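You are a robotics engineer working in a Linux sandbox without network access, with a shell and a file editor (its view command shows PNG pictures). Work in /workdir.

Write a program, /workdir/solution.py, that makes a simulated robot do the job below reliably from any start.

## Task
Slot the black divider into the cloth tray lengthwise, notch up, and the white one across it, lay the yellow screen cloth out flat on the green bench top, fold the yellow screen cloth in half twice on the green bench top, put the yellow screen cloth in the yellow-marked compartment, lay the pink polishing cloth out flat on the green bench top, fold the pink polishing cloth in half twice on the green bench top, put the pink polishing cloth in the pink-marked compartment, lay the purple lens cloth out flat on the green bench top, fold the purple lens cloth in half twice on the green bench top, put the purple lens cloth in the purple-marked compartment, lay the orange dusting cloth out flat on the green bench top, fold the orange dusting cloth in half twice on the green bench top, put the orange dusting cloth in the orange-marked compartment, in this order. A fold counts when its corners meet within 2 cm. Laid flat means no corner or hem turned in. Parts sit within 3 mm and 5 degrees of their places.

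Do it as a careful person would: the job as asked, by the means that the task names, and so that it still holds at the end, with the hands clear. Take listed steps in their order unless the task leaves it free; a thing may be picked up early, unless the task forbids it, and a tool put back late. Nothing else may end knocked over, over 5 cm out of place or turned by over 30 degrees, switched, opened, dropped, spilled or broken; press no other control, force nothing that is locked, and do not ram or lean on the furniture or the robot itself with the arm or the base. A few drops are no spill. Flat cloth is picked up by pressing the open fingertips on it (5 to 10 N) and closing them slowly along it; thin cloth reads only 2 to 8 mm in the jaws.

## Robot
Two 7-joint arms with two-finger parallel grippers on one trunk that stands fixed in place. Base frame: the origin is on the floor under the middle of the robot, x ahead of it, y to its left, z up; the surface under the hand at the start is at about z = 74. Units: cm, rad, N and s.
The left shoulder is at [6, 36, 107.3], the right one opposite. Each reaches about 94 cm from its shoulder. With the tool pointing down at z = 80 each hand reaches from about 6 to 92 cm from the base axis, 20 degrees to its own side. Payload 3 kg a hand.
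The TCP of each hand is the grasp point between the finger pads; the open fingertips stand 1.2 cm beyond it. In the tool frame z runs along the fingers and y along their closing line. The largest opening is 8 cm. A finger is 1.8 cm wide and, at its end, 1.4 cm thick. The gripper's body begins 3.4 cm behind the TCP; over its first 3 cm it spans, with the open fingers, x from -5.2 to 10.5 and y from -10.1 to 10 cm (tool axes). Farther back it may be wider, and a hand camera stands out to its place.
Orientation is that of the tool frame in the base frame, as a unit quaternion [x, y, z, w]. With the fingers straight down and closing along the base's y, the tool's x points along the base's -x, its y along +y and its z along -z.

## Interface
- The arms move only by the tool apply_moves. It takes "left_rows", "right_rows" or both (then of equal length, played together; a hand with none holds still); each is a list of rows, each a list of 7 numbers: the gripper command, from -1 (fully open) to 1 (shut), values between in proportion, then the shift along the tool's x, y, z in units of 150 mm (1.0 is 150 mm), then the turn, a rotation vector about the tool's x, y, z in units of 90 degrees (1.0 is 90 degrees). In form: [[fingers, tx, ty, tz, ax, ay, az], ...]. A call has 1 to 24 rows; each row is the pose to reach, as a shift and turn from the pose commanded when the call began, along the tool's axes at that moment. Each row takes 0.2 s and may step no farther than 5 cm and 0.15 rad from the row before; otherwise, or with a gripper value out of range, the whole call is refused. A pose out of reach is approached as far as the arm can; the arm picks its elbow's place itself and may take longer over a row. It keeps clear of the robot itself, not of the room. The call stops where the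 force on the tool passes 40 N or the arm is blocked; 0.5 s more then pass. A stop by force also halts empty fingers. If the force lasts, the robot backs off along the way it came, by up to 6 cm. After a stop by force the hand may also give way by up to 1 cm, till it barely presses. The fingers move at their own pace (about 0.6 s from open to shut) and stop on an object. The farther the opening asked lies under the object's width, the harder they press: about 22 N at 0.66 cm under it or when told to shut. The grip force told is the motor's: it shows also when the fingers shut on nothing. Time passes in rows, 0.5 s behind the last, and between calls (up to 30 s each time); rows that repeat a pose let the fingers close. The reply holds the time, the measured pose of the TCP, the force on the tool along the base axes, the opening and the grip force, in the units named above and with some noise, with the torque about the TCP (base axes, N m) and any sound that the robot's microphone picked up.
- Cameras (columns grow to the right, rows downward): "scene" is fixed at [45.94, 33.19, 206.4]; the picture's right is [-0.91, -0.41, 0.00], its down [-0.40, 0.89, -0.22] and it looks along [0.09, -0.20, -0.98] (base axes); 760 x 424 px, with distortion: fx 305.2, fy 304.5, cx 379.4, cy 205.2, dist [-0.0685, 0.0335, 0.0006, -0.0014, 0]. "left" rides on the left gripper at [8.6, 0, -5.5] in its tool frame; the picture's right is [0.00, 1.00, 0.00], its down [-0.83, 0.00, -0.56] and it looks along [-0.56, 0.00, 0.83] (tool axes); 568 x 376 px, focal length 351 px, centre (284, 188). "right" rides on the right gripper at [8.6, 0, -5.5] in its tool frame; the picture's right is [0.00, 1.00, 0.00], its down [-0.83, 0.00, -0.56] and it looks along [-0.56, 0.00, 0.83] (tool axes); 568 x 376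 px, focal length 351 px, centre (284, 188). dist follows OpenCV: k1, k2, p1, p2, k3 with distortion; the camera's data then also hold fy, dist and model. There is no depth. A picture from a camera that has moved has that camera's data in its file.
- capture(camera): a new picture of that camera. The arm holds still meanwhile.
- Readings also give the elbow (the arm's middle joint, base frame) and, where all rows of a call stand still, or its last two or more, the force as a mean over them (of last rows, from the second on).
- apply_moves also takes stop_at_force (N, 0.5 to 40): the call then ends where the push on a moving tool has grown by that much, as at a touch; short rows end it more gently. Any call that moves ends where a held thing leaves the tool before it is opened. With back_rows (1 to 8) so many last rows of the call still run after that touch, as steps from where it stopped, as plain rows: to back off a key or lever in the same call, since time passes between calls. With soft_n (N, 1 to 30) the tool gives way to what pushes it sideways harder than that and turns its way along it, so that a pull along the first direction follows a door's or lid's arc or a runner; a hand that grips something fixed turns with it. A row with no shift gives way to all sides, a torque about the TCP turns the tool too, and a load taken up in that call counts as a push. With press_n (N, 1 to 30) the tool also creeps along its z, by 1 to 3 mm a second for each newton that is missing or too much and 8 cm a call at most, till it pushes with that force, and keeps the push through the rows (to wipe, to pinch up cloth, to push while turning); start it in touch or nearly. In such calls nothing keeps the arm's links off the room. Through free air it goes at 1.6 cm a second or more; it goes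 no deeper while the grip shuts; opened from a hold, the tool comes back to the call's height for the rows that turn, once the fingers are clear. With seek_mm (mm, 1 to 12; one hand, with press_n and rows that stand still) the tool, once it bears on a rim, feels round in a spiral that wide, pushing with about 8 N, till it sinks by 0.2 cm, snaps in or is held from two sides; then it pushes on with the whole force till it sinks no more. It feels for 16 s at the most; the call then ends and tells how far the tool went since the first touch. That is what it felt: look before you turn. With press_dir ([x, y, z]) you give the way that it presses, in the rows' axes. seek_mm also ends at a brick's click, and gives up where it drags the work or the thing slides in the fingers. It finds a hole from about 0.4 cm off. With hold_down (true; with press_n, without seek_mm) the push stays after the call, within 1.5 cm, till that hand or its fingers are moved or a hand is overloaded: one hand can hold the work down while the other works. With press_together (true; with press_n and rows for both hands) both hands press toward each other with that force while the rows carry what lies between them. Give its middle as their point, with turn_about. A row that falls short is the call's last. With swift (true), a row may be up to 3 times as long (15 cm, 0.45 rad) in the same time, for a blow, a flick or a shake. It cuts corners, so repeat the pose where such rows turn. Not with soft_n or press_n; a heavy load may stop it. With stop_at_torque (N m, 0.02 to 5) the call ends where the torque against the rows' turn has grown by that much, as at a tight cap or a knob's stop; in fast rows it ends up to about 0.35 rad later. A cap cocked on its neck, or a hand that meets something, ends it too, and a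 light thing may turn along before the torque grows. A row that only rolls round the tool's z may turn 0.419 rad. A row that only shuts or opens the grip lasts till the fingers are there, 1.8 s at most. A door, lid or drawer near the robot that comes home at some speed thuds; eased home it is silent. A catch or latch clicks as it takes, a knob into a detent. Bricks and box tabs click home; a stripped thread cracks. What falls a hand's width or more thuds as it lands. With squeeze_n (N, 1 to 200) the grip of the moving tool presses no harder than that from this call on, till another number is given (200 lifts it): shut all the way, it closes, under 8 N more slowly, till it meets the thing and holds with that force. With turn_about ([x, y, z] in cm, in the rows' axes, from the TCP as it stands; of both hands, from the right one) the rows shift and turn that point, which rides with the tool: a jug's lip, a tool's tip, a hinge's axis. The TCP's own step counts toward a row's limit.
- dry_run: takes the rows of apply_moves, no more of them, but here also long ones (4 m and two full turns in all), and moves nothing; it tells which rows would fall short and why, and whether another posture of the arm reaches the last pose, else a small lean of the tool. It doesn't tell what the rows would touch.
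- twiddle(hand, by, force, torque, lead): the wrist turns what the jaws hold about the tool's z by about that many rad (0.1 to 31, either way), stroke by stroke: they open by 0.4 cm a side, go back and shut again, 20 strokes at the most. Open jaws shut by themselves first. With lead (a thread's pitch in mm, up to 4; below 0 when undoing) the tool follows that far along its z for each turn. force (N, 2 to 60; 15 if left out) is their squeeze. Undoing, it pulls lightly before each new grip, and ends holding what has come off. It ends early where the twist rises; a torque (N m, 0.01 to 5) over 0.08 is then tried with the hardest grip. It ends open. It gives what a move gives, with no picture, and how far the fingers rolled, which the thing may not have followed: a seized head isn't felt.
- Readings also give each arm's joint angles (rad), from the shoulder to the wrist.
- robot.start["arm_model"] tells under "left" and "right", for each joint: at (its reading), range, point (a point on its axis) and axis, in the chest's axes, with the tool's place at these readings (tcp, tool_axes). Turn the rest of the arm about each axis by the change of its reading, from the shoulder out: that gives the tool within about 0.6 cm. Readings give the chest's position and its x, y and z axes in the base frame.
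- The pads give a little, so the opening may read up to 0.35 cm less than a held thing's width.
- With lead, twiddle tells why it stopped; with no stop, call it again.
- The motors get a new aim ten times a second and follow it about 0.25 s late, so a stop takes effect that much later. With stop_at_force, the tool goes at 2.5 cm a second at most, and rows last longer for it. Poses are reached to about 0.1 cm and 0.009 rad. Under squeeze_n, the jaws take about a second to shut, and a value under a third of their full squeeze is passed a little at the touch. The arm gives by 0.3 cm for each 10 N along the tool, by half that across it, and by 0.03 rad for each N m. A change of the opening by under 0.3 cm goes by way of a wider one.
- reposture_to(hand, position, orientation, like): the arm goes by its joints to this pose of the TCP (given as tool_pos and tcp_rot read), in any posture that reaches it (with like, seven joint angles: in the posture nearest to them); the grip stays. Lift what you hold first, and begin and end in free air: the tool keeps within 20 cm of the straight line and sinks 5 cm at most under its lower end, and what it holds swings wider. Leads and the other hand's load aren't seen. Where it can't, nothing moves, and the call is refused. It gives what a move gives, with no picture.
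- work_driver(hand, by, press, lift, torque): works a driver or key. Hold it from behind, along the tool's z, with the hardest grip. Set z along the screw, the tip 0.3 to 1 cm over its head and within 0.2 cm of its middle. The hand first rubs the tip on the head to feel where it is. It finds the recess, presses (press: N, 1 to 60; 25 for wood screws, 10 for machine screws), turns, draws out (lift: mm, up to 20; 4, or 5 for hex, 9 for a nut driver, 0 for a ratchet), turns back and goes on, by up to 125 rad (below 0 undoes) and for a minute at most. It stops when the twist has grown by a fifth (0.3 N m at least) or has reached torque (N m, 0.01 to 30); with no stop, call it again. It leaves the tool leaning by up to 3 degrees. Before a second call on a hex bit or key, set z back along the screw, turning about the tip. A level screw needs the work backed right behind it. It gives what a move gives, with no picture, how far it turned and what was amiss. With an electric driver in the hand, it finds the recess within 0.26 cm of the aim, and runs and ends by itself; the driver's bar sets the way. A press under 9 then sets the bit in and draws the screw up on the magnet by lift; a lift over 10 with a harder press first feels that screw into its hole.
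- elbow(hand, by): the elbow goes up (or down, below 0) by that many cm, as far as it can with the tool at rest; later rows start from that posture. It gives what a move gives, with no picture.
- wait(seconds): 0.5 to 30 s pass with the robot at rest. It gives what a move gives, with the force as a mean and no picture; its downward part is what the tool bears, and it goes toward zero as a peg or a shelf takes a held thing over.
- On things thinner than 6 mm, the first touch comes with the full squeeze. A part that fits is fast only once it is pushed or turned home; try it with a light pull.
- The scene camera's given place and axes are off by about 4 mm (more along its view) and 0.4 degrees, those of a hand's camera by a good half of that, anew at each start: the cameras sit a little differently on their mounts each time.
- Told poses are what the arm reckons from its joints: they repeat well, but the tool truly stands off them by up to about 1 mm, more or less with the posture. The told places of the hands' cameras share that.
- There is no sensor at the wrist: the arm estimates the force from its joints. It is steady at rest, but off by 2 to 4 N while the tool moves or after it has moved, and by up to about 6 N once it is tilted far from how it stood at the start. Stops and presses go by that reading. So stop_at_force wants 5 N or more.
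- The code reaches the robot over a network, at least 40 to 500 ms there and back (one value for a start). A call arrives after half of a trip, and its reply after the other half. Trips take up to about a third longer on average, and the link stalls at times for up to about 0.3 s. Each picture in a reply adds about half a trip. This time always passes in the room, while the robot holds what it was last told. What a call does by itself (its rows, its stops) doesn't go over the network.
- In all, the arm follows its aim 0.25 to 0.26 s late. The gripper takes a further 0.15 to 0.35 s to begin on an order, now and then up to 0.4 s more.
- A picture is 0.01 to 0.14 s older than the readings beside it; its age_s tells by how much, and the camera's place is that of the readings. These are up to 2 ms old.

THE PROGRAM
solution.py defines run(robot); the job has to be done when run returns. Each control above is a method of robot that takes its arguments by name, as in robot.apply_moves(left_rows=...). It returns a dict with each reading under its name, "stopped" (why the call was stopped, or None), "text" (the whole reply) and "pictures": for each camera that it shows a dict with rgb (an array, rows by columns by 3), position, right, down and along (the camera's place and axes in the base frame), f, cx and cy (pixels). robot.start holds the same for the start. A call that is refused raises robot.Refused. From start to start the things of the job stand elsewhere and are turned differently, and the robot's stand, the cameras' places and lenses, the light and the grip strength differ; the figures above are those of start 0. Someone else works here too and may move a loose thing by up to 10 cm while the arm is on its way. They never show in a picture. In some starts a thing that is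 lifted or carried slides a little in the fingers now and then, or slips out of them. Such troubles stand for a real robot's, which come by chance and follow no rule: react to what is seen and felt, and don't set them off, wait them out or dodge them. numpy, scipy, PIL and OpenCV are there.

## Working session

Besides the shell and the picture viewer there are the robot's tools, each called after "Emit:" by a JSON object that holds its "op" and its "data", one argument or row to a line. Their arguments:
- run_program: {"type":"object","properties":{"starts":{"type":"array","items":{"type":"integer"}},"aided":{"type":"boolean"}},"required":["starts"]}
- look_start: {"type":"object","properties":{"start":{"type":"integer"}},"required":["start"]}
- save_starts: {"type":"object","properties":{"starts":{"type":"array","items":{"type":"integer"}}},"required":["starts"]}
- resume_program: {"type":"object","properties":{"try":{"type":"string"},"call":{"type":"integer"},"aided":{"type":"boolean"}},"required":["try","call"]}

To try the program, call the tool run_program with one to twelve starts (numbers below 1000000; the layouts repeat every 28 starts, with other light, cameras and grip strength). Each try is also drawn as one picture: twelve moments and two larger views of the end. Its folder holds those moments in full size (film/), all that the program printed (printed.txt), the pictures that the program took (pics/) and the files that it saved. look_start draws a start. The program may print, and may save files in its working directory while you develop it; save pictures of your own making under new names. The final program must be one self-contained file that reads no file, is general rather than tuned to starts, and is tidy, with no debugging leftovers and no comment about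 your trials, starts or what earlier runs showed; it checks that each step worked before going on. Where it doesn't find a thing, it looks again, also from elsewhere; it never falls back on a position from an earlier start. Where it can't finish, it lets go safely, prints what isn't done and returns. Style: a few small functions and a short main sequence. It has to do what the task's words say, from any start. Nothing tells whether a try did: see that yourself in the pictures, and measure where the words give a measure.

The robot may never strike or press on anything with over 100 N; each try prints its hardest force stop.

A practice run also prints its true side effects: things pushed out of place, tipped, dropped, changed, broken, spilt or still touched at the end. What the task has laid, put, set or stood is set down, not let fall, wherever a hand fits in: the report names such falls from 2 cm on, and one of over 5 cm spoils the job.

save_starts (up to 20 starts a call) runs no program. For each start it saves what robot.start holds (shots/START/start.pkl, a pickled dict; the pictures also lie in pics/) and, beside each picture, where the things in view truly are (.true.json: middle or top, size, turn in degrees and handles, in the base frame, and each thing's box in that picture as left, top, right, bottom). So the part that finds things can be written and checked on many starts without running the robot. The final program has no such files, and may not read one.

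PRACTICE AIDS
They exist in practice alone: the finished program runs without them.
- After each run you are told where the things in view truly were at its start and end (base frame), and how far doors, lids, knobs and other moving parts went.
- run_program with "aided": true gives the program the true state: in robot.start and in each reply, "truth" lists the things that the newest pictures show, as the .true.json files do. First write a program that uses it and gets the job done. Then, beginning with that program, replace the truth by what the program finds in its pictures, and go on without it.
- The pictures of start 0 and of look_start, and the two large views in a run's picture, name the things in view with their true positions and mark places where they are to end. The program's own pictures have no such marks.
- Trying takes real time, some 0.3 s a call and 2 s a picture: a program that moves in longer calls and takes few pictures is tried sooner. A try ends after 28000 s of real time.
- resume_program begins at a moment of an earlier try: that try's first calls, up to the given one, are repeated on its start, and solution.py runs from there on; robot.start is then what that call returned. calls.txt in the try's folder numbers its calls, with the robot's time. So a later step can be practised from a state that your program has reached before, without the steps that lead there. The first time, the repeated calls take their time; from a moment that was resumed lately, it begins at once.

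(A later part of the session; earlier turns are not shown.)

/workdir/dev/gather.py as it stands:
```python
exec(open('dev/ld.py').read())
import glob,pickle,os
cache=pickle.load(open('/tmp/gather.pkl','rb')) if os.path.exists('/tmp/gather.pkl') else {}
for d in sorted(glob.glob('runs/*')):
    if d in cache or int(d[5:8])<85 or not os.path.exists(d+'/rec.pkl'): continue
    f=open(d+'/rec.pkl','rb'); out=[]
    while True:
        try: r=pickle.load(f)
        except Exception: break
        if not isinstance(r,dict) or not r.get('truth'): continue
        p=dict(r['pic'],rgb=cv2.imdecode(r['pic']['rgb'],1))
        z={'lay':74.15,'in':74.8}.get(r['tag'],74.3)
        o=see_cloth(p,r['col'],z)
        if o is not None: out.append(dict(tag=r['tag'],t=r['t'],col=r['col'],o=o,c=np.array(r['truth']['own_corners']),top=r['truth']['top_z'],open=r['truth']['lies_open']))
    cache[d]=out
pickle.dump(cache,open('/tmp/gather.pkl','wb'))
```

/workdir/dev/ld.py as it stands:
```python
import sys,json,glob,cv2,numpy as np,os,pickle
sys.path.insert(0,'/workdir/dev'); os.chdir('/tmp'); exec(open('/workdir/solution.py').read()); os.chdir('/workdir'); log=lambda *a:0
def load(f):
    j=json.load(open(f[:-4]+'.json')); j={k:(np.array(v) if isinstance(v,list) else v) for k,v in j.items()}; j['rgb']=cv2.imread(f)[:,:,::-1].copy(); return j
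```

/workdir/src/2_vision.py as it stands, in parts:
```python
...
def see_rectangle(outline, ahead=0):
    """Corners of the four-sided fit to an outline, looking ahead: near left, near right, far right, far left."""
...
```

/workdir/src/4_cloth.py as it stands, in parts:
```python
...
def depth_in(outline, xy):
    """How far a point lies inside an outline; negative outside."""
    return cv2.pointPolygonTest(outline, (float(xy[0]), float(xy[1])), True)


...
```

View /workdir/view/a.png

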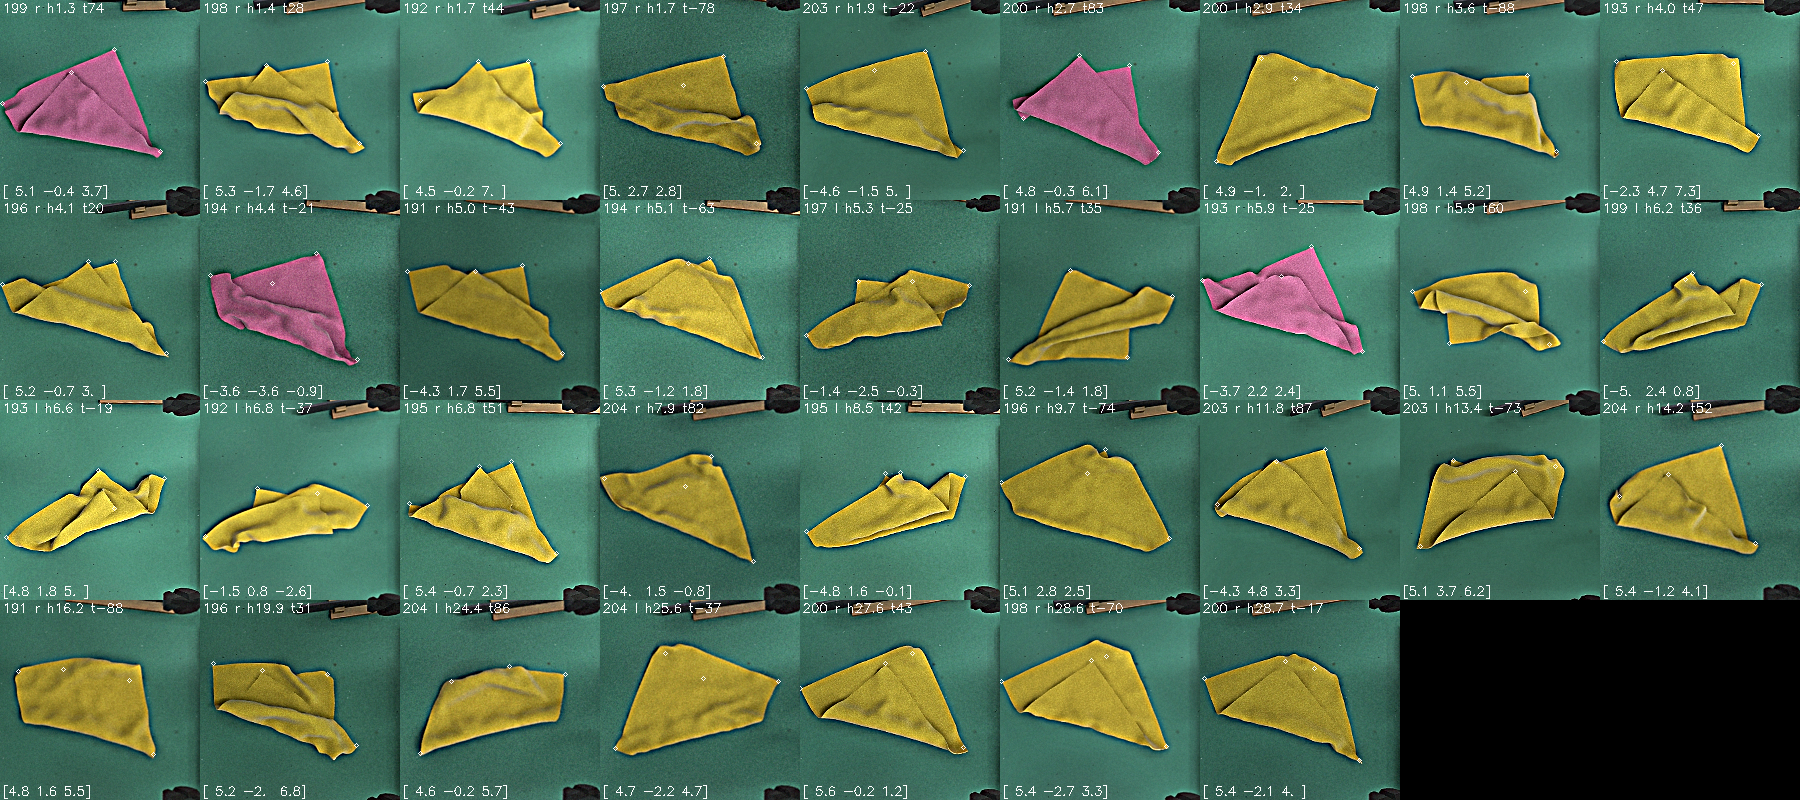

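```bash
cd /workdir; awk '$1>709 && $1<724' runs/126_start203/trace.txt | cut -c1-300 | sed 's/  */ /g; s/F\[[^]]*\]//g'; grep "elbow 7[12]" runs/126_start203/log.txt; grep -h -A1 "rel strip" runs/126_start*/log.txt | grep -v "^--" | paste - - | sed 's/, /,/g; s/,\[-2[0-9].*scoop//' | cut -c13-90; python3 - <<'P'
exec(open('dev/gather.py').read())
for d,out in cache.items():
    if int(d[5:8])<120: continue
    for i,a in enumerate(out):
        if i and a['tag']=='lay' and out[i-1]['tag']=='lay' and cv2.contourArea(out[i-1]['o'])>562 and not out[i-1].get('sm'):
            a['sm']=1; B=[[-depth_in(q['o'],x) for x in see_rectangle(q['o'])] for q in (out[i-1],a)]
            if max(B[0][2:])>0.7: print('%.1f>%.1f'%(max(B[0][2:]),max(B[1][2:])),end=' ')
P
```

```text
709.5 l [ 36.22 15.96 82.6 -17.54 -8.2 -0.22 4. ]  q[-0.31 0.11 0.85 2.75 -0.11 0.46 0.34] r [ 53.24 9.48 84.21 162.14 15.99 -0.28 4.05]  q[ 0.32 0.75 0.47 1.66 -0.09 0.94 -2.08] {} 
711.2 l [ 37.3 14.69 84.27 -18.32 -7.94 0.23 4. ]  q[-0.84 0.29 1.33 2.68 -0.5 0.58 0.62] r [ 53.45 9.36 84.23 161.95 15.79 0.3 4.05]  q[ 0.32 0.76 0.46 1.64 -0.1 0.96 -2.07] {} 
714.0 l [ 40.87 20.77 88.52 -18.44 -7.82 0.24 4. ]  q[-1.42 0.31 1.76 2.68 -0.47 0.72 0.42] r [ 53.46 6.46 86.84 130.32 16.2 -0.23 4.05]  q[ 0.27 0.58 0.44 1.88 0.07 0.74 -1.68] {} stopped in row 6 (left hand): the arm was blocked (forearm 
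716.0 l [ 41.44 21.82 89.32 -18.98 -7.92 0.77 4. ]  q[-1.51 0.3 1.83 2.67 -0.46 0.75 0.38] r [ 53.36 5.87 87.35 124. 16.26 -0.21 4.05]  q[ 0.27 0.55 0.43 1.92 0.1 0.7 -1.6 ] {} stopped in row 3 (left hand): the arm was blocked (forearm 
718.0 l [ 41.97 22.74 89.85 -19.21 -7.92 0.75 4. ]  q[-1.59 0.29 1.9 2.66 -0.42 0.76 0.33] r [ 53.42 5.5 87.69 119.07 16.25 -0.18 4.05]  q[ 0.27 0.53 0.42 1.95 0.12 0.67 -1.53] {} stopped in row 3 (left hand): the arm was blocked (forearm 
720.0 l [ 42.68 23.64 90.75 -19.32 -7.69 0.78 4. ]  q[-1.68 0.28 1.96 2.65 -0.4 0.78 0.29] r [ 53.39 4.92 88.16 112.96 16.36 -0.34 4.05]  q[ 0.27 0.49 0.41 1.99 0.14 0.62 -1.45] {} stopped in row 3 (left hand): the arm was blocked (forearm 
722.1 l [ 43.31 24.83 91.5 -19.22 -7.67 0.68 4. ]  q[-1.76 0.28 2.02 2.64 -0.38 0.8 0.25] r [ 53.44 4.44 88.7 107.56 16.49 -0.33 4.05]  q[ 0.27 0.47 0.41 2.02 0.17 0.59 -1.38] {} stopped in row 3 (left hand): the arm was blocked (forearm 
 [[-0.2,0.2,0.5],[-0.7,0.1,0.7] 757.4 {'right': (74.06,0.27)}
 [[-2.2,1.5,0.1],[-0.0,0.3,0.4] 293.4 {'right': (74.1,0.24)}
 [[-0.3,0.1,0.5],[-0.1,0.2,0.7] 661.1 {'right': (74.07,0.26)}
 [[-0.3,-0.0,0.1],[-0.2,0.7,1.4] 647.2 {'right': (74.05,0.23)}
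 [[-0.0,0.4,0.1],[-1.1,0.0,0.6] 336.5 {'right': (74.08,0.25)}
 [[-0.7,0.2,0.1],[-0.3,0.3,0.2] 850.6 {'right': (74.05,0.22)}
 [[0.4,0.3,0.1],[0.0,0.3,0.3] 306.7 {'right': (74.07,0.25)}
 [[0.6,0.5,0.1],[1.1,0.3,0.3] 337.0 {'right': (74.18,0.53)}
 [[0.7,1.3,0.1],[1.7,-0.5,0.8] 366.1 {'right': (74.39,0.34)}
 [[0.1,-0.0,0.1],[-0.4,-0.1,0.3] 319.6 {'right': (74.07,0.25)}
 [[-2.1,1.2,0.1],[-0.1,0.1,0.7] 842.7 {'right': (74.07,0.27)}
 [[-0.5,-0.2,0.1],[0.1,0.0,0.3] 273.7 {'right': (74.07,0.31)}
 [[0.1,0.0,0.1],[-0.1,0.4,0.6] 819.3 {'right': (74.07,0.26)}
 [[0.0,0.4,0.5],[-0.0,0.6,0.6] 397.8 {'right': (74.07,0.21)}
 [[-0.2,0.5,0.5],[1.5,0.9,0.9] 426.1 {'right': (74.19,0.0)}
 [[0.2,-0.4,0.7],[1.1,1.1,2.5] 468.0 {'right': (74.19,0.0)}
 [[0.1,-0.1,0.1],[-0.2,0.1,0.3] 278.8 {'right': (74.07,0.22)}
 [[0.1,-0.0,0.2],[0.1,-0.2,0.4] 720.4 {'right': (74.06,0.22)}
 [[-0.8,0.3,0.6],[-0.3,0.1,0.9] 580.2 {'right': (74.07,0.24)}
 [[-1.2,0.5,0.9],[-0.4,0.1,1.3] 643.0 {'right': (74.05,0.24)}
1.3>1.3 1.4>0.6 1.4>1.3 1.0>0.4 1.5>1.3 2.0>1.3 2.0>1.9 1.4>1.2 0.7>0.3 0.9>0.2 1.5>1.4 1.4>1.3 0.9>0.1 1.1>1.2 1.3>0.4 0.9>0.4 
```

```bash
cd /workdir && wc -l src/*.py && cat dev/build.sh && cat dev/m6.py && cat src/4_cloth.py
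```

```text
  229 src/1_core.py
  189 src/2_vision.py
  212 src/3_tray.py
  703 src/4_cloth.py
   48 src/5_main.py
   82 src/9_dbg.py
 1463 total
#!/bin/bash
cd /workdir; cat src/[1-8]*.py src/9_dbg.py $1 > solution.py; python3 -m py_compile solution.py && wc -l solution.py
NOW['tune'].update(first=2, steps=6)
LIMIT = 1080
_lay = lay_flat
def lay_flat(rig, site, colour):
    if rig.state['t'] > LIMIT - 300: raise Exception('time')
    return _lay(rig, site, colour)
_sv = survey
def survey(rig, *a):
    if rig.state['t'] > LIMIT - 160: raise Exception('time')
    return _sv(rig, *a)
# ----------------------------------------------------------- handling cloth

CLOTH_SIDE = 25.0
FOLDED_SIDE = 12.8
CLOTH_THICKNESS = 0.15
FINGER_THICKNESS = 1.4
SOFT_GRIP = 0.03
LEFTWARD = np.array([0.0, 1.0])
STRIP_ANGLE = -18


def facing(hand):
    """The yaw at which a hand faces the other one."""
    return -90 * SIDE[hand]


def pair(left, right, lean=3, gap=None, splay=0):
    """Waypoints at which two hands touch the bench; they face each other, but for a splay to the rear."""
    yaw = wrap(heading(right - left) + 135) - 135
    return {"left": pose(left, TOUCH_Z, yaw - splay, lean, 0, gap),
            "right": pose(right, TOUCH_Z, yaw + 180 + splay, lean, 0, gap)}


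def abreast(middle, span, ahead=0, **stance):
    """Waypoints of two hands side by side, with their line square to a direction."""
    return pair(middle + span / 2 * towards(ahead + 90), middle - span / 2 * towards(ahead + 90), **stance)


def carry(rig, spots, onward, steps, **options):
    """Move hands in steps from their spots, each step as run, rise and, if need be, opening and outward roll."""
    def waypoint(hand, run, rise, gap=None, roll=0):
        return pose(spots[hand][:2] + run * onward, spots[hand][2] + rise, *spots[hand][3:5],
                    spots[hand][5] - SIDE[hand] * roll, gap)

    rig.move({hand: [waypoint(hand, *step) for step in steps] for hand in spots}, **options)


def pinch(rig, spots, height=0.6, press=0.17):
    """Feel down from a height till the open fingertips touch, press a little deeper and close them slowly.

    If a hand is rolled, its higher finger stays on the cloth while the other one scrapes along the bench.
    """
    def closing(spot, gap):
        roll = np.clip(np.radians(spot[5]) * (spot[6] + FINGER_THICKNESS) / (gap + FINGER_THICKNESS), -0.12, 0.12)
        slide = np.sign(roll) * (spot[6] - gap) / 2 - 1.2 * roll
        return pose(spot[:2] + slide * towards(spot[3] + 90), spot[2] + height - abs(roll) * gap / 2, *spot[3:5], np.degrees(roll), gap)

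    above = {hand: closing(spot, spot[6]) for hand, spot in spots.items()}
    rig.move({hand: [spot + [*(-back * towards(spot[3])), rise, 0, 0, 0, 0] for back, rise in ((4, 12), (0, 4), (0, 1), (0, 0))]
              for hand, spot in above.items()})
    sunk = {hand: spot[2] - rig.feel_down(hand) + press for hand, spot in above.items()}
    touch = [float(rig.place(h)[2]) for h in spots]  #dbg
    for ease in (0, 0.07, 0.14, 0.22):
        opening = max(rig.width(hand) for hand in spots)
        gaps = np.linspace(opening, SOFT_GRIP, int(opening / 0.37) + 2)
        with suppress(Mishap):
            rig.move({hand: [np.append(closing(spot, late)[:6] - [0, 0, sunk[hand] - ease, 0, 0, 0], gap)
                             for late, gap in zip([opening, *gaps], [*gaps, SOFT_GRIP])] for hand, spot in spots.items()}, hold=3)
            break
    log("   pinch", rig.state["t"], ease, touch, [(rig.state[h + "_force"][2], rig.width(h)) for h in spots])  #dbg


def pinch_up(rig, spots, **options):
    """Pinch at some spots, again with any hand that stays empty."""
    for press in (0.1, 0.17, 0.23):
        empty = {hand: spot for hand, spot in spots.items() if not rig.holds(hand)}
        if empty:
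            pinch(rig, empty, press=press, **options)


def corner_spot(hand, tip, inward, layers, bite, lean=0):
    """The waypoint with one finger on a corner of some layers and the other on the bench beyond its tip."""
    yaw = facing(hand) + wrap(heading(inward) + 90 - facing(hand), 180)
    roll = np.degrees(layers * CLOTH_THICKNESS / (bite + 1 + FINGER_THICKNESS)) * towards(yaw + 90) @ inward
    return pose(tip + (bite - 1) / 2 * inward, TOUCH_Z + layers * CLOTH_THICKNESS, yaw, lean, roll, bite + 1)


def scooping(hand, edge, inward, run, z, roll, gap):
    """The waypoint that has the tip of a hand's outer pad some way in from a cloth's edge, at height z."""
    yaw = wrap(heading(inward) + 90 + 58 * SIDE[hand], 180) - 58 * SIDE[hand]
    offset, lift = turned([gap / 2, TOUCH_Z - BENCH_Z], roll)
    return pose(edge + (run + offset) * inward, z + lift, yaw, 0, roll * towards(yaw + 90) @ inward, gap)


def scoop(rig, edges, inward, steps):
    """Pin a cloth with one finger, turn up its edge like a page with the other and close them on it.

    Each step gives the outer pad's run and its rise over the height first felt, the roll and the opening.
    """
    def way(hand, *steps):
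        return [scooping(hand, edges[hand], inward, run, floor[hand] + rise, *rest) for run, rise, *rest in steps]

    floor, (start, _, *stance) = dict.fromkeys(edges, BENCH_Z), steps[0]
    rig.move({hand: way(hand, *((start, rise, *stance) for rise in (8, 3, 1.2, 0.7))) for hand in edges})
    for hand in edges:
        floor[hand] += rig.feel_down(hand) - way(hand, (0, 0.05, *stance))[0][2]
    rig.move({hand: way(hand, *steps) for hand in edges}, pace=0.18, hold=2)
    log("   scoop", rig.state["t"], {h: (round(float(floor[h]), 2), rig.width(h)) for h in edges})  #dbg


def take_corners(rig, tips, inward, layers=1):
    """Scoop up corners of a far hem, each with the hand of its side; tells whether all are held."""
    roll, drag = TUNE("roll", 1.75) * layers, TUNE("drag", 1.1) * (layers - 1)  # the drag brings the hems of two layers level
    steps = [(-1.1, -0.1, roll, 3.6), (-0.3, -0.1, roll, 2.8)]
    steps += [(drag + run, *rest) for run, *rest in (
        (-0.3, -0.1, roll, 2.8), (0.4, -0.1, 1.25 * roll, 2.1), (0.85, 0.2 + layers * CLOTH_THICKNESS, -8, 1.7),
        (1.3, 0.8, -2, 1.7), (2.3, 0.8, 0, 1.2), (3.5, 1.2, 0, SOFT_GRIP))]
    for deeper in (0, 0.6):
        hems = {hand: tip + TUNE("inset", 0.9) * turned(inward, 90 * SIDE[hand]) + deeper * inward
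                for hand, tip in tips.items() if not rig.holds(hand)}
        if hems:
            scoop(rig, hems, inward, steps)
    grips(rig, tips)  #dbg
    return all(rig.holds(hand) for hand in tips)


def iron(rig, edges, length=5, pull=0):
    """Pin a cloth with one finger and wipe some length of it flat with the other, out to an edge.

    Each hand is given a point of the edge and the direction inward from there. With a pull, the pin follows that far.
    """
    def way(hand, *steps):
        return [scooping(hand, *edges[hand], run, floor[hand] + rise, -np.degrees(slant / (gap + FINGER_THICKNESS)), gap)
                for run, rise, slant, gap in steps]

    floor, wide = dict.fromkeys(edges, BENCH_Z), length - 1.2 - pull
    rig.move({hand: way(hand, (length - 5, 12, 0, 0.3), *((length, rise, 0, 0.3) for rise in (5, 1.8, 1.2))) for hand in edges})
    for hand in edges:
        floor[hand] += rig.feel_down(hand) - TOUCH_Z - 0.08
    with suppress(Mishap):
        rig.move({hand: way(hand, (length, 0, 0, 0.3), (length - 0.7, 0.1, 0.1, 1), (1.3, 0.1, 0.1, wide), (1.1, 0, 0, wide))
                  for hand in edges}, pace=0.2, hold=1)
    log("   iron", rig.state["t"], {h: (round(float(floor[h]), 2), rig.state[h + "_force"]) for h in edges}, rig.state["stopped"])  #dbg
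    rig.move({hand: way(hand, (1.1, 1, 0, wide), (1.1, 4, 0, wide), (length - 8, 12, 0, wide)) for hand in edges})


def pat(rig, hand, places, yaw, layers):
    """Press the shut fingertips on some layers of cloth at each place in turn."""
    for xy in places:
        rig.move({hand: [pose(xy, TOUCH_Z + 5, yaw, 0, 0, 0.2), pose(z=TOUCH_Z + 1.6)]})
        with suppress(Mishap):
            rig.move({hand: [pose(z=TOUCH_Z + layers * CLOTH_THICKNESS - 0.25)]}, pace=0.3, hold=1)
        log("   pat", rig.state[hand + "_force"])  #dbg
        rig.move({hand: [pose(z=TOUCH_Z + 1.6), pose(z=TOUCH_Z + 5)]})


def check_grip(rig, *hands):
    grips(rig, hands)  #dbg
    if not all(rig.holds(hand) for hand in hands):
        raise Mishap("the cloth is not in the fingers")


def depth_in(outline, xy):
    """How far a point lies inside an outline; negative outside."""
    return cv2.pointPolygonTest(outline, (float(xy[0]), float(xy[1])), True)


def find_cloth(rig, site, colour):
    """Outline of a cloth, wherever on the bench it lies."""
    for hand, near in (("left", (11, 66)), ("left", (19, 60)), ("left", (0, 40)), ("right", (0, 5)), ("right", (25, 15))):
        if hand == "left":
            rig.move({hand: [view_pose(np.append(site.tray + near, BENCH_Z), 54, -10, -25)], "right": [rig.rest["right"]]})
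            rig.raise_elbows()
        if colour in site.note_cloths(rig.look(hand) if hand == "left" else look_at(rig, hand, site.tray + near)):
            return site.cloths[colour]
    raise Mishap(f"the {colour} cloth was not found")


def pick_up(rig, site, colour):
    """Lift a cloth, however it lies, by a spot clear of other things; returns the hand that holds it."""
    outline, others = site.cloths[colour], [site.cloths[other] for other in site.cloths if other != colour]

    def drawback(hand, xy):
        crowding = sum(max(0, 6 + depth_in(other, xy)) for other in others) + 3 * max(0, 7 - site.room_at(xy))
        strain = max(0, abs(reach(hand, xy) - 54) - 22) + 2 * (hand == "right")
        return norm(xy - site.work) + 5 * (2 * max(0, 3.5 - depth_in(outline, xy)) + crowding + strain)

    grid = middle_of(outline) + np.mgrid[-14:14:0.7, -14:14:0.7].reshape(2, -1).T
    hand, spot = min(((hand, xy) for xy in grid if depth_in(outline, xy) > 0 for hand in SIDE),
                     key=lambda choice: drawback(*choice))
    if norm(rig.place(OTHER[hand])[:2] - spot) < 30:
        rig.move({OTHER[hand]: [rig.rest[OTHER[hand]]]})
    pinch_up(rig, {hand: pose(spot, TOUCH_Z, 0, 0, 0, 5.5)}, height=1.6)
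    rig.move({hand: [pose(z=BENCH_Z + 10), pose(spot + 4 * unit(site.work - spot), BENCH_Z + 33)]}, pace=3.5)
    check_grip(rig, hand)
    return hand


def put_down(rig, hand, place):
    """Lower a hanging cloth into a heap on the bench."""
    rig.move({hand: [pose(place), pose(z=BENCH_Z + 5)]}, pace=4)
    rig.move({hand: [pose(gap=8), pose(), pose(), pose(z=BENCH_Z + 14), pose(place - [8, 0], BENCH_Z + 28)]})


# ------------------------------------------------- opening a cloth in the air

HANG_AXIS = np.array([50.0, 0.0])
HANG_Z = BENCH_Z + 51
VIEW_DISTANCE = 34
VIEW_TURNS = (-68, -23, 22, 67)


def approach_yaw(hand):
    return -102 * SIDE[hand]


def hanging_mask(picture, colour):
    """The hanging cloth, without things of its colour on the bench behind it."""
    mask = tint_mask(picture, colour, against_grey=True)
    pixels = np.argwhere(mask)
    mask[tuple(pixels[unit(rays(picture, pixels[:, ::-1]))[:, 2] < -0.11].T)] = 0
    blobs = sorted(contours(mask), key=cv2.contourArea)
    if not blobs or cv2.contourArea(blobs[-1]) < 1500:
        raise Mishap("no cloth hangs from the hand")
    return cv2.drawContours(np.zeros_like(mask), blobs[-1:], 0, 1, -1)


def beside(picture, mask, points):
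    """How far points show outside a mask: once with height counting much, once hardly."""
    pixels = project(picture, points).T[::-1]
    return np.array([map_coordinates(distance_transform_edt(mask == 0, sampling=(weight, 1)), pixels, order=0, cval=999)
                     for weight in (4, 0.15)]) * VIEW_DISTANCE / picture["f"]


def hanging_shape(rig, holder, colour):
    """Turn the cloth before the other hand's camera and carve its lower part out of space.

    Returns points measured from the grip, and the margin that the cloth's sway added to them.
    """
    viewer, grip = OTHER[holder], np.append(HANG_AXIS, HANG_Z)

    def misses(points, turn, level):
        view = view_pose(grip + [0, 0, level + 8], VIEW_DISTANCE, approach_yaw(viewer), 70)
        rig.move({holder: [pose(HANG_AXIS, HANG_Z, facing(holder) + turn, 0, 0)], viewer: [view]}, smooth=True, hold=1)
        picture = rig.look(viewer)
        keep_view(rig, holder, picture, turn)  #dbg
        return beside(picture, hanging_mask(picture, colour), grip + turned(points, turn))

    plane = turned(np.mgrid[0:1, -15:15:0.3, -37:-3:0.3].reshape(3, -1).T, approach_yaw(viewer) - VIEW_TURNS[0])
    low = np.min(plane[:, 2] + 3 * misses(plane, VIEW_TURNS[0], -31)[0])
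    space = np.mgrid[-13:13:0.3, -13:13:0.3, low - 7:low + 11:0.3].reshape(3, -1).T
    strict, loose = np.sort([misses(space, turn, low) for turn in VIEW_TURNS], axis=0).swapaxes(0, 1)
    miss = np.maximum(strict[-2], loose[-1])  # a tip seen edge-on may be missing from one view
    margin = miss[np.argmin(space[:, 2] + 3 * miss)] + 0.3
    if margin > 3:
        raise Mishap("the hanging cloth cannot be made out")
    return space[miss < margin], margin


def corner_hold(shape):
    """The lowest corner of a hanging shape and the side from which it is easiest to reach."""
    tip = shape[shape[:, 2].argmin()]
    tip = shape[(norm(shape - tip) < 1.8) & (shape[:, 2] < tip[2] + 1.3)].mean(axis=0)
    spot = np.append(tip[:2], shape[:, 2].min() + 1.4)
    around = (shape - spot)[shape[:, 2] < spot[2] + 6, :2]
    return spot, {side: np.max(around @ towards(side)) for side in range(0, 360, 10)}


def hem_holds(shape, margin):
    """The two places where the hems rise from the lowest corner, each with the side it faces."""
    level = shape[:, 2].min() + 5
    cut = shape[np.abs(shape[:, 2] - level) < 0.2, :2]
    across = np.linalg.svd(cut - cut.mean(axis=0), full_matrices=False)[2][0]
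    holds = []
    for out in (across, -across):
        extent = cut @ out
        end = cut[extent > extent.max() - 2].mean(axis=0)
        holds.append((np.append(end + (extent.max() - margin - 1.2 - end @ out) * out, level), heading(out)))
    return holds


def turn_for(holder, side):
    """How far the holder must turn to show a side of the cloth to the other hand."""
    return wrap(approach_yaw(OTHER[holder]) + 180 - side)


def take_hanging(rig, holder, spot, side):
    """Close the free hand, held level, on a spot of the hanging cloth."""
    taker, turn = OTHER[holder], turn_for(holder, side)
    xy, z = HANG_AXIS + turned(spot[:2], turn), HANG_Z + spot[2]
    yaw = approach_yaw(taker)
    back = pose(xy - 10 * towards(yaw), z - 1, yaw, 85, 0, 6)
    rig.move({holder: [pose(yaw=facing(holder) + turn)], taker: [back]}, smooth=True, hold=6)
    aim_error(rig, taker, np.append(xy, z), turn)  #dbg
    for deeper in (0, 2):
        rig.move({taker: [pose(xy - 4 * towards(yaw), gap=6), pose(xy + deeper * towards(yaw), z + deeper / 2),
                          pose(), pose(gap=3), pose(gap=0)]}, pace=2, hold=3)
< truncated lines 308-448 >
...ft, right)  #dbg
    return (left, right) if flaw < 11 else None


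def lay_by_hem(rig, site, left, right):
    """Lift a cloth by both corners of its far hem, pull that hem taut and draw the cloth out flat."""
    middle, ahead = (left + right) / 2, heading(right - left) + 90
    inward = -towards(ahead)
    if not take_corners(rig, {"left": left, "right": right}, inward):
        spots = abreast(middle, norm(right - left) - 2, ahead)
        return carry(rig, spots, inward, [(3, 2), (1, 0.8), (0, 0.8, 3), (0, 0.8), (0, 0.8), (0, 5)], pace=1.2)
    span = norm(rig.place("left") - rig.place("right"))
    carry(rig, abreast(middle, span, ahead), inward, [(7, 7), (9, CLOTH_SIDE + 3)], pace=3)
    carry(rig, abreast(middle, CLOTH_SIDE + 1, ahead), inward, [(9, CLOTH_SIDE + 3)], pace=0.1, stop_at_force=5)
    log("   taut", span, norm(rig.place("left") - rig.place("right")), rig.state["left_force"], rig.state["right_force"], (rig.state["stopped"] or "")[:60])  #dbg
    lay_down(rig, site.work - [CLOTH_SIDE / 2, 0], norm(rig.place("left") - rig.place("right")) - TUNE("ease", 0.9), 0)


def smooth_out(rig, site, colour, outline):
    """Wipe out the corners of a spread cloth, two opposite ones at a time; returns its new outline.

    The last diagonal stays a little stretched, which sets back the layer that will lie inside the second fold.
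    """
    box = see_rectangle(outline)
    for left, right, pull in ((3, 1, 0), (0, 2, TUNE("pull", 0.3))):
        iron(rig, {"left": corner_of(box, left), "right": corner_of(box, right)}, pull=pull)
    return survey(rig, site, colour)


def lay_flat(rig, site, colour):
    """Spread a cloth out in the work area; returns its outline."""
    outline, hem_lifts = find_cloth(rig, site, colour), 0
    for _ in range(TUNE("lays", 12)):
        hem = far_hem(site, outline)
        hem_lifts = hem_lifts + 1 if hem and cv2.contourArea(outline) > 0.36 * CLOTH_SIDE ** 2 and hem_lifts < 4 else 0
        if hem_lifts:
            lay_by_hem(rig, site, *hem)
        elif pick_up(rig, site, colour) == "left":
            open_in_air(rig, site, colour)
        else:
            put_down(rig, "right", site.work + 6 * LEFTWARD)
        outline = survey(rig, site, colour)
        if cv2.contourArea(outline) > 0.9 * CLOTH_SIDE ** 2:
            outline = smooth_out(rig, site, colour, outline)
            if misshape(outline, CLOTH_SIDE, CLOTH_SIDE) < 0.8:
                return outline
    raise Mishap("the cloth does not lie flat")


def fold_first(rig, site, colour, outline):
    """Lift the flat cloth by its middle line and draw it down doubled; returns its new outline.

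    Its near corners come to overhang the bench, so that a finger can later get under them.
    """
    box = see_rectangle(outline)
    log("   skew", norm(box[0] - box[2]) - norm(box[1] - box[3]))  #dbg
    left, right = (box[0] + box[3]) / 2, (box[1] + box[2]) / 2
    spots = pair(left + 6.5 * unit(right - left), right + 1.75 * unit(left - right), gap=TUNE("g1", 4.8))
    along, onward = towards(STRIP_ANGLE), towards(STRIP_ANGLE + 90)
    pinch_up(rig, spots)
    carry(rig, spots, onward, [(0, 3)], pace=1.5)
    check_grip(rig, *SIDE)
    carry(rig, spots, onward, [(0, 14)], pace=2)
    tips = np.array([site.edge - TUNE("over", 1.5), max(site.work[1] - 7, 7)])
    grip = tips + 12.1 * onward + 6.5 * along
    ends = pair(grip, grip + norm(spots["left"][:2] - spots["right"][:2]) * along)
    ends["right"][4] = 16
    swing_round(rig, ends, onward, -17, 14)
    corners(rig, "doubled")  #dbg
    carry(rig, ends, onward, [(-17, 11), (-15, 9.2), (-10, 7.5)], pace=2)
    ends["left"][4] = -8  # keeps the wrist off the shoulder
    carry(rig, ends, onward, [(-5.5, 4.5), (-2, 2.2), (0, 1)], pace=2)
    wipe = [(2.5, 1.3), (3.3, 1), (4, 0.5), (4.1, 0.35), (4.1, 0.35), (4.1, 1.3), (4.1, 2.3)]
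    carry(rig, ends, onward, [(0, 1, 1)], hold=1)
    carry(rig, ends, onward, [(gap / 2 - 0.5, 1, gap) for gap in (2, 3, 4, 4)] + wipe, pace=1.2)
    carry(rig, ends, along, [(6, 9)])
    NOW["tag"] = "f1"  #dbg
    rig.move({"left": [pose(grip + [14, 12], BENCH_Z + 20)], "right": [pose(grip + [22, -14], BENCH_Z + 16, 90)]})
    outline = look_down(rig, colour, tips + 12 * along + 6 * onward)
    if misshape(outline, CLOTH_SIDE / 2, CLOTH_SIDE) > TUNE("f1", 1.1):
        raise Mishap("the first fold is uneven")
    return outline


def corner_of(box, index):
    """A corner of a box and the direction that halves its angle."""
    return box[index], unit(unit(box[index - 1] - box[index]) + unit(box[index - 3] - box[index]))


def corner_near(rig, hand, colour, box, index):
    """Where a hand's camera now sees a near corner, which may have slid along its side or risen."""
    picture, (tip, inward) = rig.look(hand), corner_of(box, index)
    cloth, eye = see_spread(picture, colour), picture["position"][:2]
    cloth = cloth[norm(cloth - tip) < 5]
    if not len(cloth):
        raise Mishap("the cloth has slid away")
    sight, across = cloth[np.argmin(cloth @ inward)] - eye, box[0] - box[1]
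    return eye + sight * min(1, (tip - eye) @ across / (sight @ across))


def left_beyond(rig, colour, inward):
    """How far cloth still shows beyond the right hand's fingers after they have scooped up a corner."""
    cloth = see_spread(rig.look("right"), colour) - rig.place("right")[:2]
    log("   beyond", np.min(cloth[norm(cloth) < 6] @ inward, initial=0))  #dbg
    return -np.min(cloth[norm(cloth) < 6] @ inward, initial=0)


def let_go(rig, hands, onward):
    """Open hands on corners that stand up between their fingers, keeping the rear fingers still, and lift them."""
    def way(hand):
        line = rig.axes(hand)[:, 1] * np.sign(rig.axes(hand)[:2, 1] @ onward)
        for gap, rise in ((1.7, 0), (2.5, 0), (3.3, 0), (4, 0), (4, 0), (4, 1), (4, 2.6)):
            place = rig.place(hand) + (gap - 0.9) / 2 * line
            yield pose(place, place[2] + rise, gap=gap)

    rig.move({hand: [pose(gap=0.9)] for hand in hands}, hold=1)
    rig.move({hand: list(way(hand)) for hand in hands})


def take_far_end(rig, colour, outline, box):
    """Take both far corners of a doubled cloth in the right hand and the crease's far end in the left."""
    along, across = unit(box[2] + box[3] - box[0] - box[1]), unit(box[3] - box[2])
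    near = outline[norm(outline - box[2]) < 3 - depth_in(outline, box[2])] - box[2]
    tip = box[2] + np.max(near @ along) * along + np.min(near @ across) * across
    for shallower in (0.1, -0.1, -0.4):
        rel(rig, "strip", tip, along)  #dbg
        if take_corners(rig, {"right": tip + shallower * along}, -along, 2) and left_beyond(rig, colour, -along) < 1.6:
            break
        rel(rig, "missed", tip, along); shot(rig, "right", "miss")  #dbg
        rig.move({"right": [pose(tip - 1.8 * along + 0.9 * across, TOUCH_Z + 1.1)]}, pace=1)
        let_go(rig, ["right"], along)
        iron(rig, {"right": (tip + across, -along)}, 7)
    check_grip(rig, "right")
    rel(rig, "scooped", tip, along); shot(rig, "right", "scoop")  #dbg
    rig.move({"right": [pose(box[2] - 1.7 * along + 0.8 * across, TOUCH_Z + 1.6, heading(across), 24, 0)]}, pace=1)
    rel(rig, "back", tip, along)  #dbg
    for deeper in (0, 0.6, 1.1):
        if not rig.holds("left"):
            tip = box[3] - across - deeper * (along + across / 2)
            pinch(rig, {"left": corner_spot("left", tip, turned(-along, 10), 1.6, 2.6, lean=5)}, 0.7, 0.15)
    rel(rig, "pinched", tip, along)  #dbg
    check_grip(rig, *SIDE)


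def turn_over(rig, colour, box):
    """Lay the far end of a doubled cloth, which the hands hold, onto its near end."""
    def arc(corner, *steps):
        end = [box[0], corner] + turned(np.array(TUNE("land", [[2.3, -0.6], [2.1, 0.8]])), heading(along))
        spots = [pair(*(start + share * (end - start)), lean=22) for share, _ in steps]
        for both, (share, _) in zip(spots, steps):
            both["left"][[2, 5]] += [0.5 * share, -18 * share]  # keeps the wrist off the shoulder
        rig.move({hand: [both[hand] + [0, 0, rise, 0, 0, 0, 0] for both, (_, rise) in zip(spots, steps)] for hand in SIDE}, pace=2)

    along, start = unit(box[2] + box[3] - box[0] - box[1]), np.array([rig.place(hand)[:2] for hand in SIDE])
    arc(box[1], *TUNE("arc", [(0.08, 2), (0.22, 5), (0.37, 7.5), (0.55, 7.5), (0.72, 5.5)]))
    corner = corner_near(rig, "right", colour, box, 1)
    log("   end moved", turned(corner - box[1], -heading(along)).round(1).tolist()); shot(rig, "right", "aim")  #dbg
    arc(corner, (0.84, 3), (0.93, 1.4), (1, 0.9))
    grips(rig, SIDE); rel(rig, "land", box[1], along); NOW["ref"] = box[1], along; shot(rig, "right", "land")  #dbg
    ends = [rig.place(hand)[:2] for hand in SIDE]
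    let_go(rig, SIDE, -along)
    rel(rig, "opened", *NOW["ref"]); shot(rig, "right", "open")  #dbg
    rig.move({hand: [pose(rig.place(hand)[:2] + 14 * along, TOUCH_Z + 12)] for hand in SIDE})
    rig.move({"left": [rig.rest["left"]]})
    for grip in ends[::-1]:
        iron(rig, {"right": (grip - 2 * along, along)}, 4)
        rel(rig, "ironed", *NOW["ref"])  #dbg


def look_down(rig, colour, place, z=BENCH_Z + 0.3, smooth=False):
    """Outline of a folded cloth, seen by the right hand from close above a place."""
    rig.move({"right": [view_pose(np.append(place, z), 36, 0, -30), pose(gap=8)], "left": [rig.rest["left"]]})
    rig.raise_elbows()
    picture = rig.look("right")
    outline = see_cloth(picture, colour, z)
    keep_survey(rig, picture, outline, place)  #dbg
    if outline is None:
        raise Mishap(f"the {colour} cloth is not where it was put")
    log("   rumples", see_rumples(picture, outline, z))  #dbg
    if smooth and see_rumples(picture, outline, z) > 0.27:
        raise Mishap(f"the {colour} cloth lies rumpled")
    return outline


def fold_second(rig, colour, outline):
    """Fold the doubled cloth end onto end and press the crease; returns its new outline."""
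    NOW["tag"] = "f1"  #dbg
    box = see_rectangle(outline, STRIP_ANGLE)
    order(rig, box); log("   tip at", box[1])  #dbg
    take_far_end(rig, colour, outline, box)
    turn_over(rig, colour, box)
    NOW["tag"] = "f2"  #dbg
    box = see_rectangle(look_down(rig, colour, (box[0] + box[1] + 2 * box.mean(axis=0)) / 4), STRIP_ANGLE)
    along = unit(box[2] + box[3] - box[0] - box[1])
    pat(rig, "right", [box[2] + share * (box[3] - box[2]) - along for share in (0.75, 0.2)], heading(along) + 90, 4)
    outline = look_down(rig, colour, box.mean(axis=0), smooth=True)
    rel(rig, "folded", *NOW.pop("ref"))  #dbg
    if misshape(outline, FOLDED_SIDE, FOLDED_SIDE) > TUNE("f2", 0.9):
        raise Mishap("the second fold is uneven")
    return outline


def take_tips(rig, colour, brink, overhang, inward):
    """Brush up the corners of a folded cloth that overhang the bench's brink, and lift the cloth by them."""
    def go(*steps, **options):
        """Each step gives run and rise of the outer fingertip, roll, opening and how far the pad has turned to face the corners."""
        rig.move({"right": [scooping("right", brink + run * inward, towards(share * heading(inward)), 0, BENCH_Z + rise, roll, gap)
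                            for run, rise, roll, gap, share in steps]}, **options)

    out, spare = -min(overhang, 3.4) - 0.5, np.clip(overhang - 2.3, 0, 1.2)
    go((out, 8, 7, 7.9, 0), (out, 2, 20, 7.9, 0), (out, -1.2, 20, 7.9, 0))
    go((out + 0.5, -1.95, 20, 7.9, 0), (-1.1 - spare / 4, -1.95, 20, 7.9, 0), (-0.4, 0.15, 20, 7.9, 0), pace=0.18)
    shot(rig, "right", "tips"); rel(rig, "brushed", brink, inward)  #dbg
    closing = np.array([(0.3, 0.55, 17, 5, 0.3), (0.6, 1.1, 14, 2.5, 1), (0.7, 1.2, 10, SOFT_GRIP, 1)])
    go(*closing + [-spare / 2, spare, 0, 0, 0], pace=0.18, hold=2)
    shot(rig, "right", "tips"); allc(rig, "tips")  #dbg
    if left_beyond(rig, colour, inward) > 2.4:
        raise Mishap("a corner of the cloth was left behind")
    rig.move({"right": [pose(brink + run * inward, TOUCH_Z + rise, roll=0) for run, rise in ((1.4, 3.5), (3, 9), (10, 19), (13, 23))]},
             pace=1.5)
    shot(rig, "right", "tips"); allc(rig, "up")  #dbg
    check_grip(rig, "right")


def drape(rig, place, onward):
    """Draw a cloth that hangs by its corners down into a compartment, let go and wipe the corners flat."""
    def go(*steps, **options):
        rig.move({"right": [pose(place + run * onward, TOUCH_Z + 0.4 + rise, heading(onward) - 90, 0, -lean, gap)
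                            for run, rise, lean, gap in steps]}, **options)

    go((2, 23, 15, None), smooth=True)
    rig.raise_elbows()
    go((-12, 22, 42, None), smooth=True, hold=3)
    go((-12, 17, 42, None), (-9, 14.5, 36, None), (-5, 11.5, 26, None), (0, 7, 16, None), (3, 3, 8, None), (4.2, 1.1, 0, None), pace=2)
    shot(rig, "right", "drape"); rel(rig, "drape", place, onward)  #dbg
    go((4.2, 1.1, 0, 1), (4.7, 1.1, 0, 2), *[(4.9, 1.1, 0, 2.4)] * 2, (6.7, 1.1, 0, 2.4), (6.7, 4.5, 0, 2.4), pace=1.2)
    shot(rig, "right", "drape"); rel(rig, "let go", place, onward)  #dbg
    go((2, 4, 0, 0.2), *[(2, 1, 0, 0.2)] * 2, (7, 1, 0, 0.2), *[(7, 0.5, 0, 0.2)] * 3, (7, 5, 0, 0.2), pace=1.2)


def stow(rig, site, colour, outline):
    """Take the folded cloth to its compartment."""
    site.marks = find_marks(rig, "right", site.marks)
    place, onward = site.marks[TUNE("to", colour)], towards(wrap(tray_pose(site.marks)[1], 90) + 45)
    box = see_rectangle(look_down(rig, colour, middle_of(outline)), STRIP_ANGLE)
    rel(rig, "pushed", *corner_of(box, 1))  #dbg
    tip, inward = corner_of(box, 1)
    overhang = (site.edge - tip[0]) / inward[0]
    log("   overhang", overhang)  #dbg
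    take_tips(rig, colour, tip + overhang * inward, overhang, inward)
    drape(rig, place, onward)
    NOW["tag"] = "in"  #dbg
    outline = look_down(rig, colour, place, TRAY_FLOOR_Z + 0.4, smooth=True)
    rel(rig, "stowed", place, onward)  #dbg
    if norm(middle_of(outline) - place) > 2.5 or misshape(outline, FOLDED_SIDE, FOLDED_SIDE) > 1.35:
        raise Mishap("the cloth does not lie folded in its compartment")


def withdraw(rig, hand):
    """Open a hand and take it up, away from the other one and to its rest."""
    place = rig.place(hand)
    room = max(0, 18 - abs(place - rig.place(OTHER[hand]))[1])
    rig.move({hand: [pose(gap=max(rig.width(hand), 2.5)), pose(), pose(), pose(z=max(place[2], BENCH_Z + 6)),
                     pose(place[:2] + room * SIDE[hand] * LEFTWARD, max(place[2], BENCH_Z + 18)), rig.rest[hand]]})


def set_down(rig, site):
    """Lower whatever the hands hold onto the work area and take them to their rests."""
    for hand in sorted(SIDE, key=lambda hand: rig.holds(hand) * rig.place(hand)[2]):
        with suppress(Mishap):
            if rig.holds(hand) and not rig.holds(OTHER[hand]) and rig.place(hand)[2] > BENCH_Z + 5:
                rig.move({hand: [pose(z=BENCH_Z + 35, pitch=0, roll=0)]})
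                put_down(rig, hand, site.work + 6 * LEFTWARD)
            withdraw(rig, hand)
```

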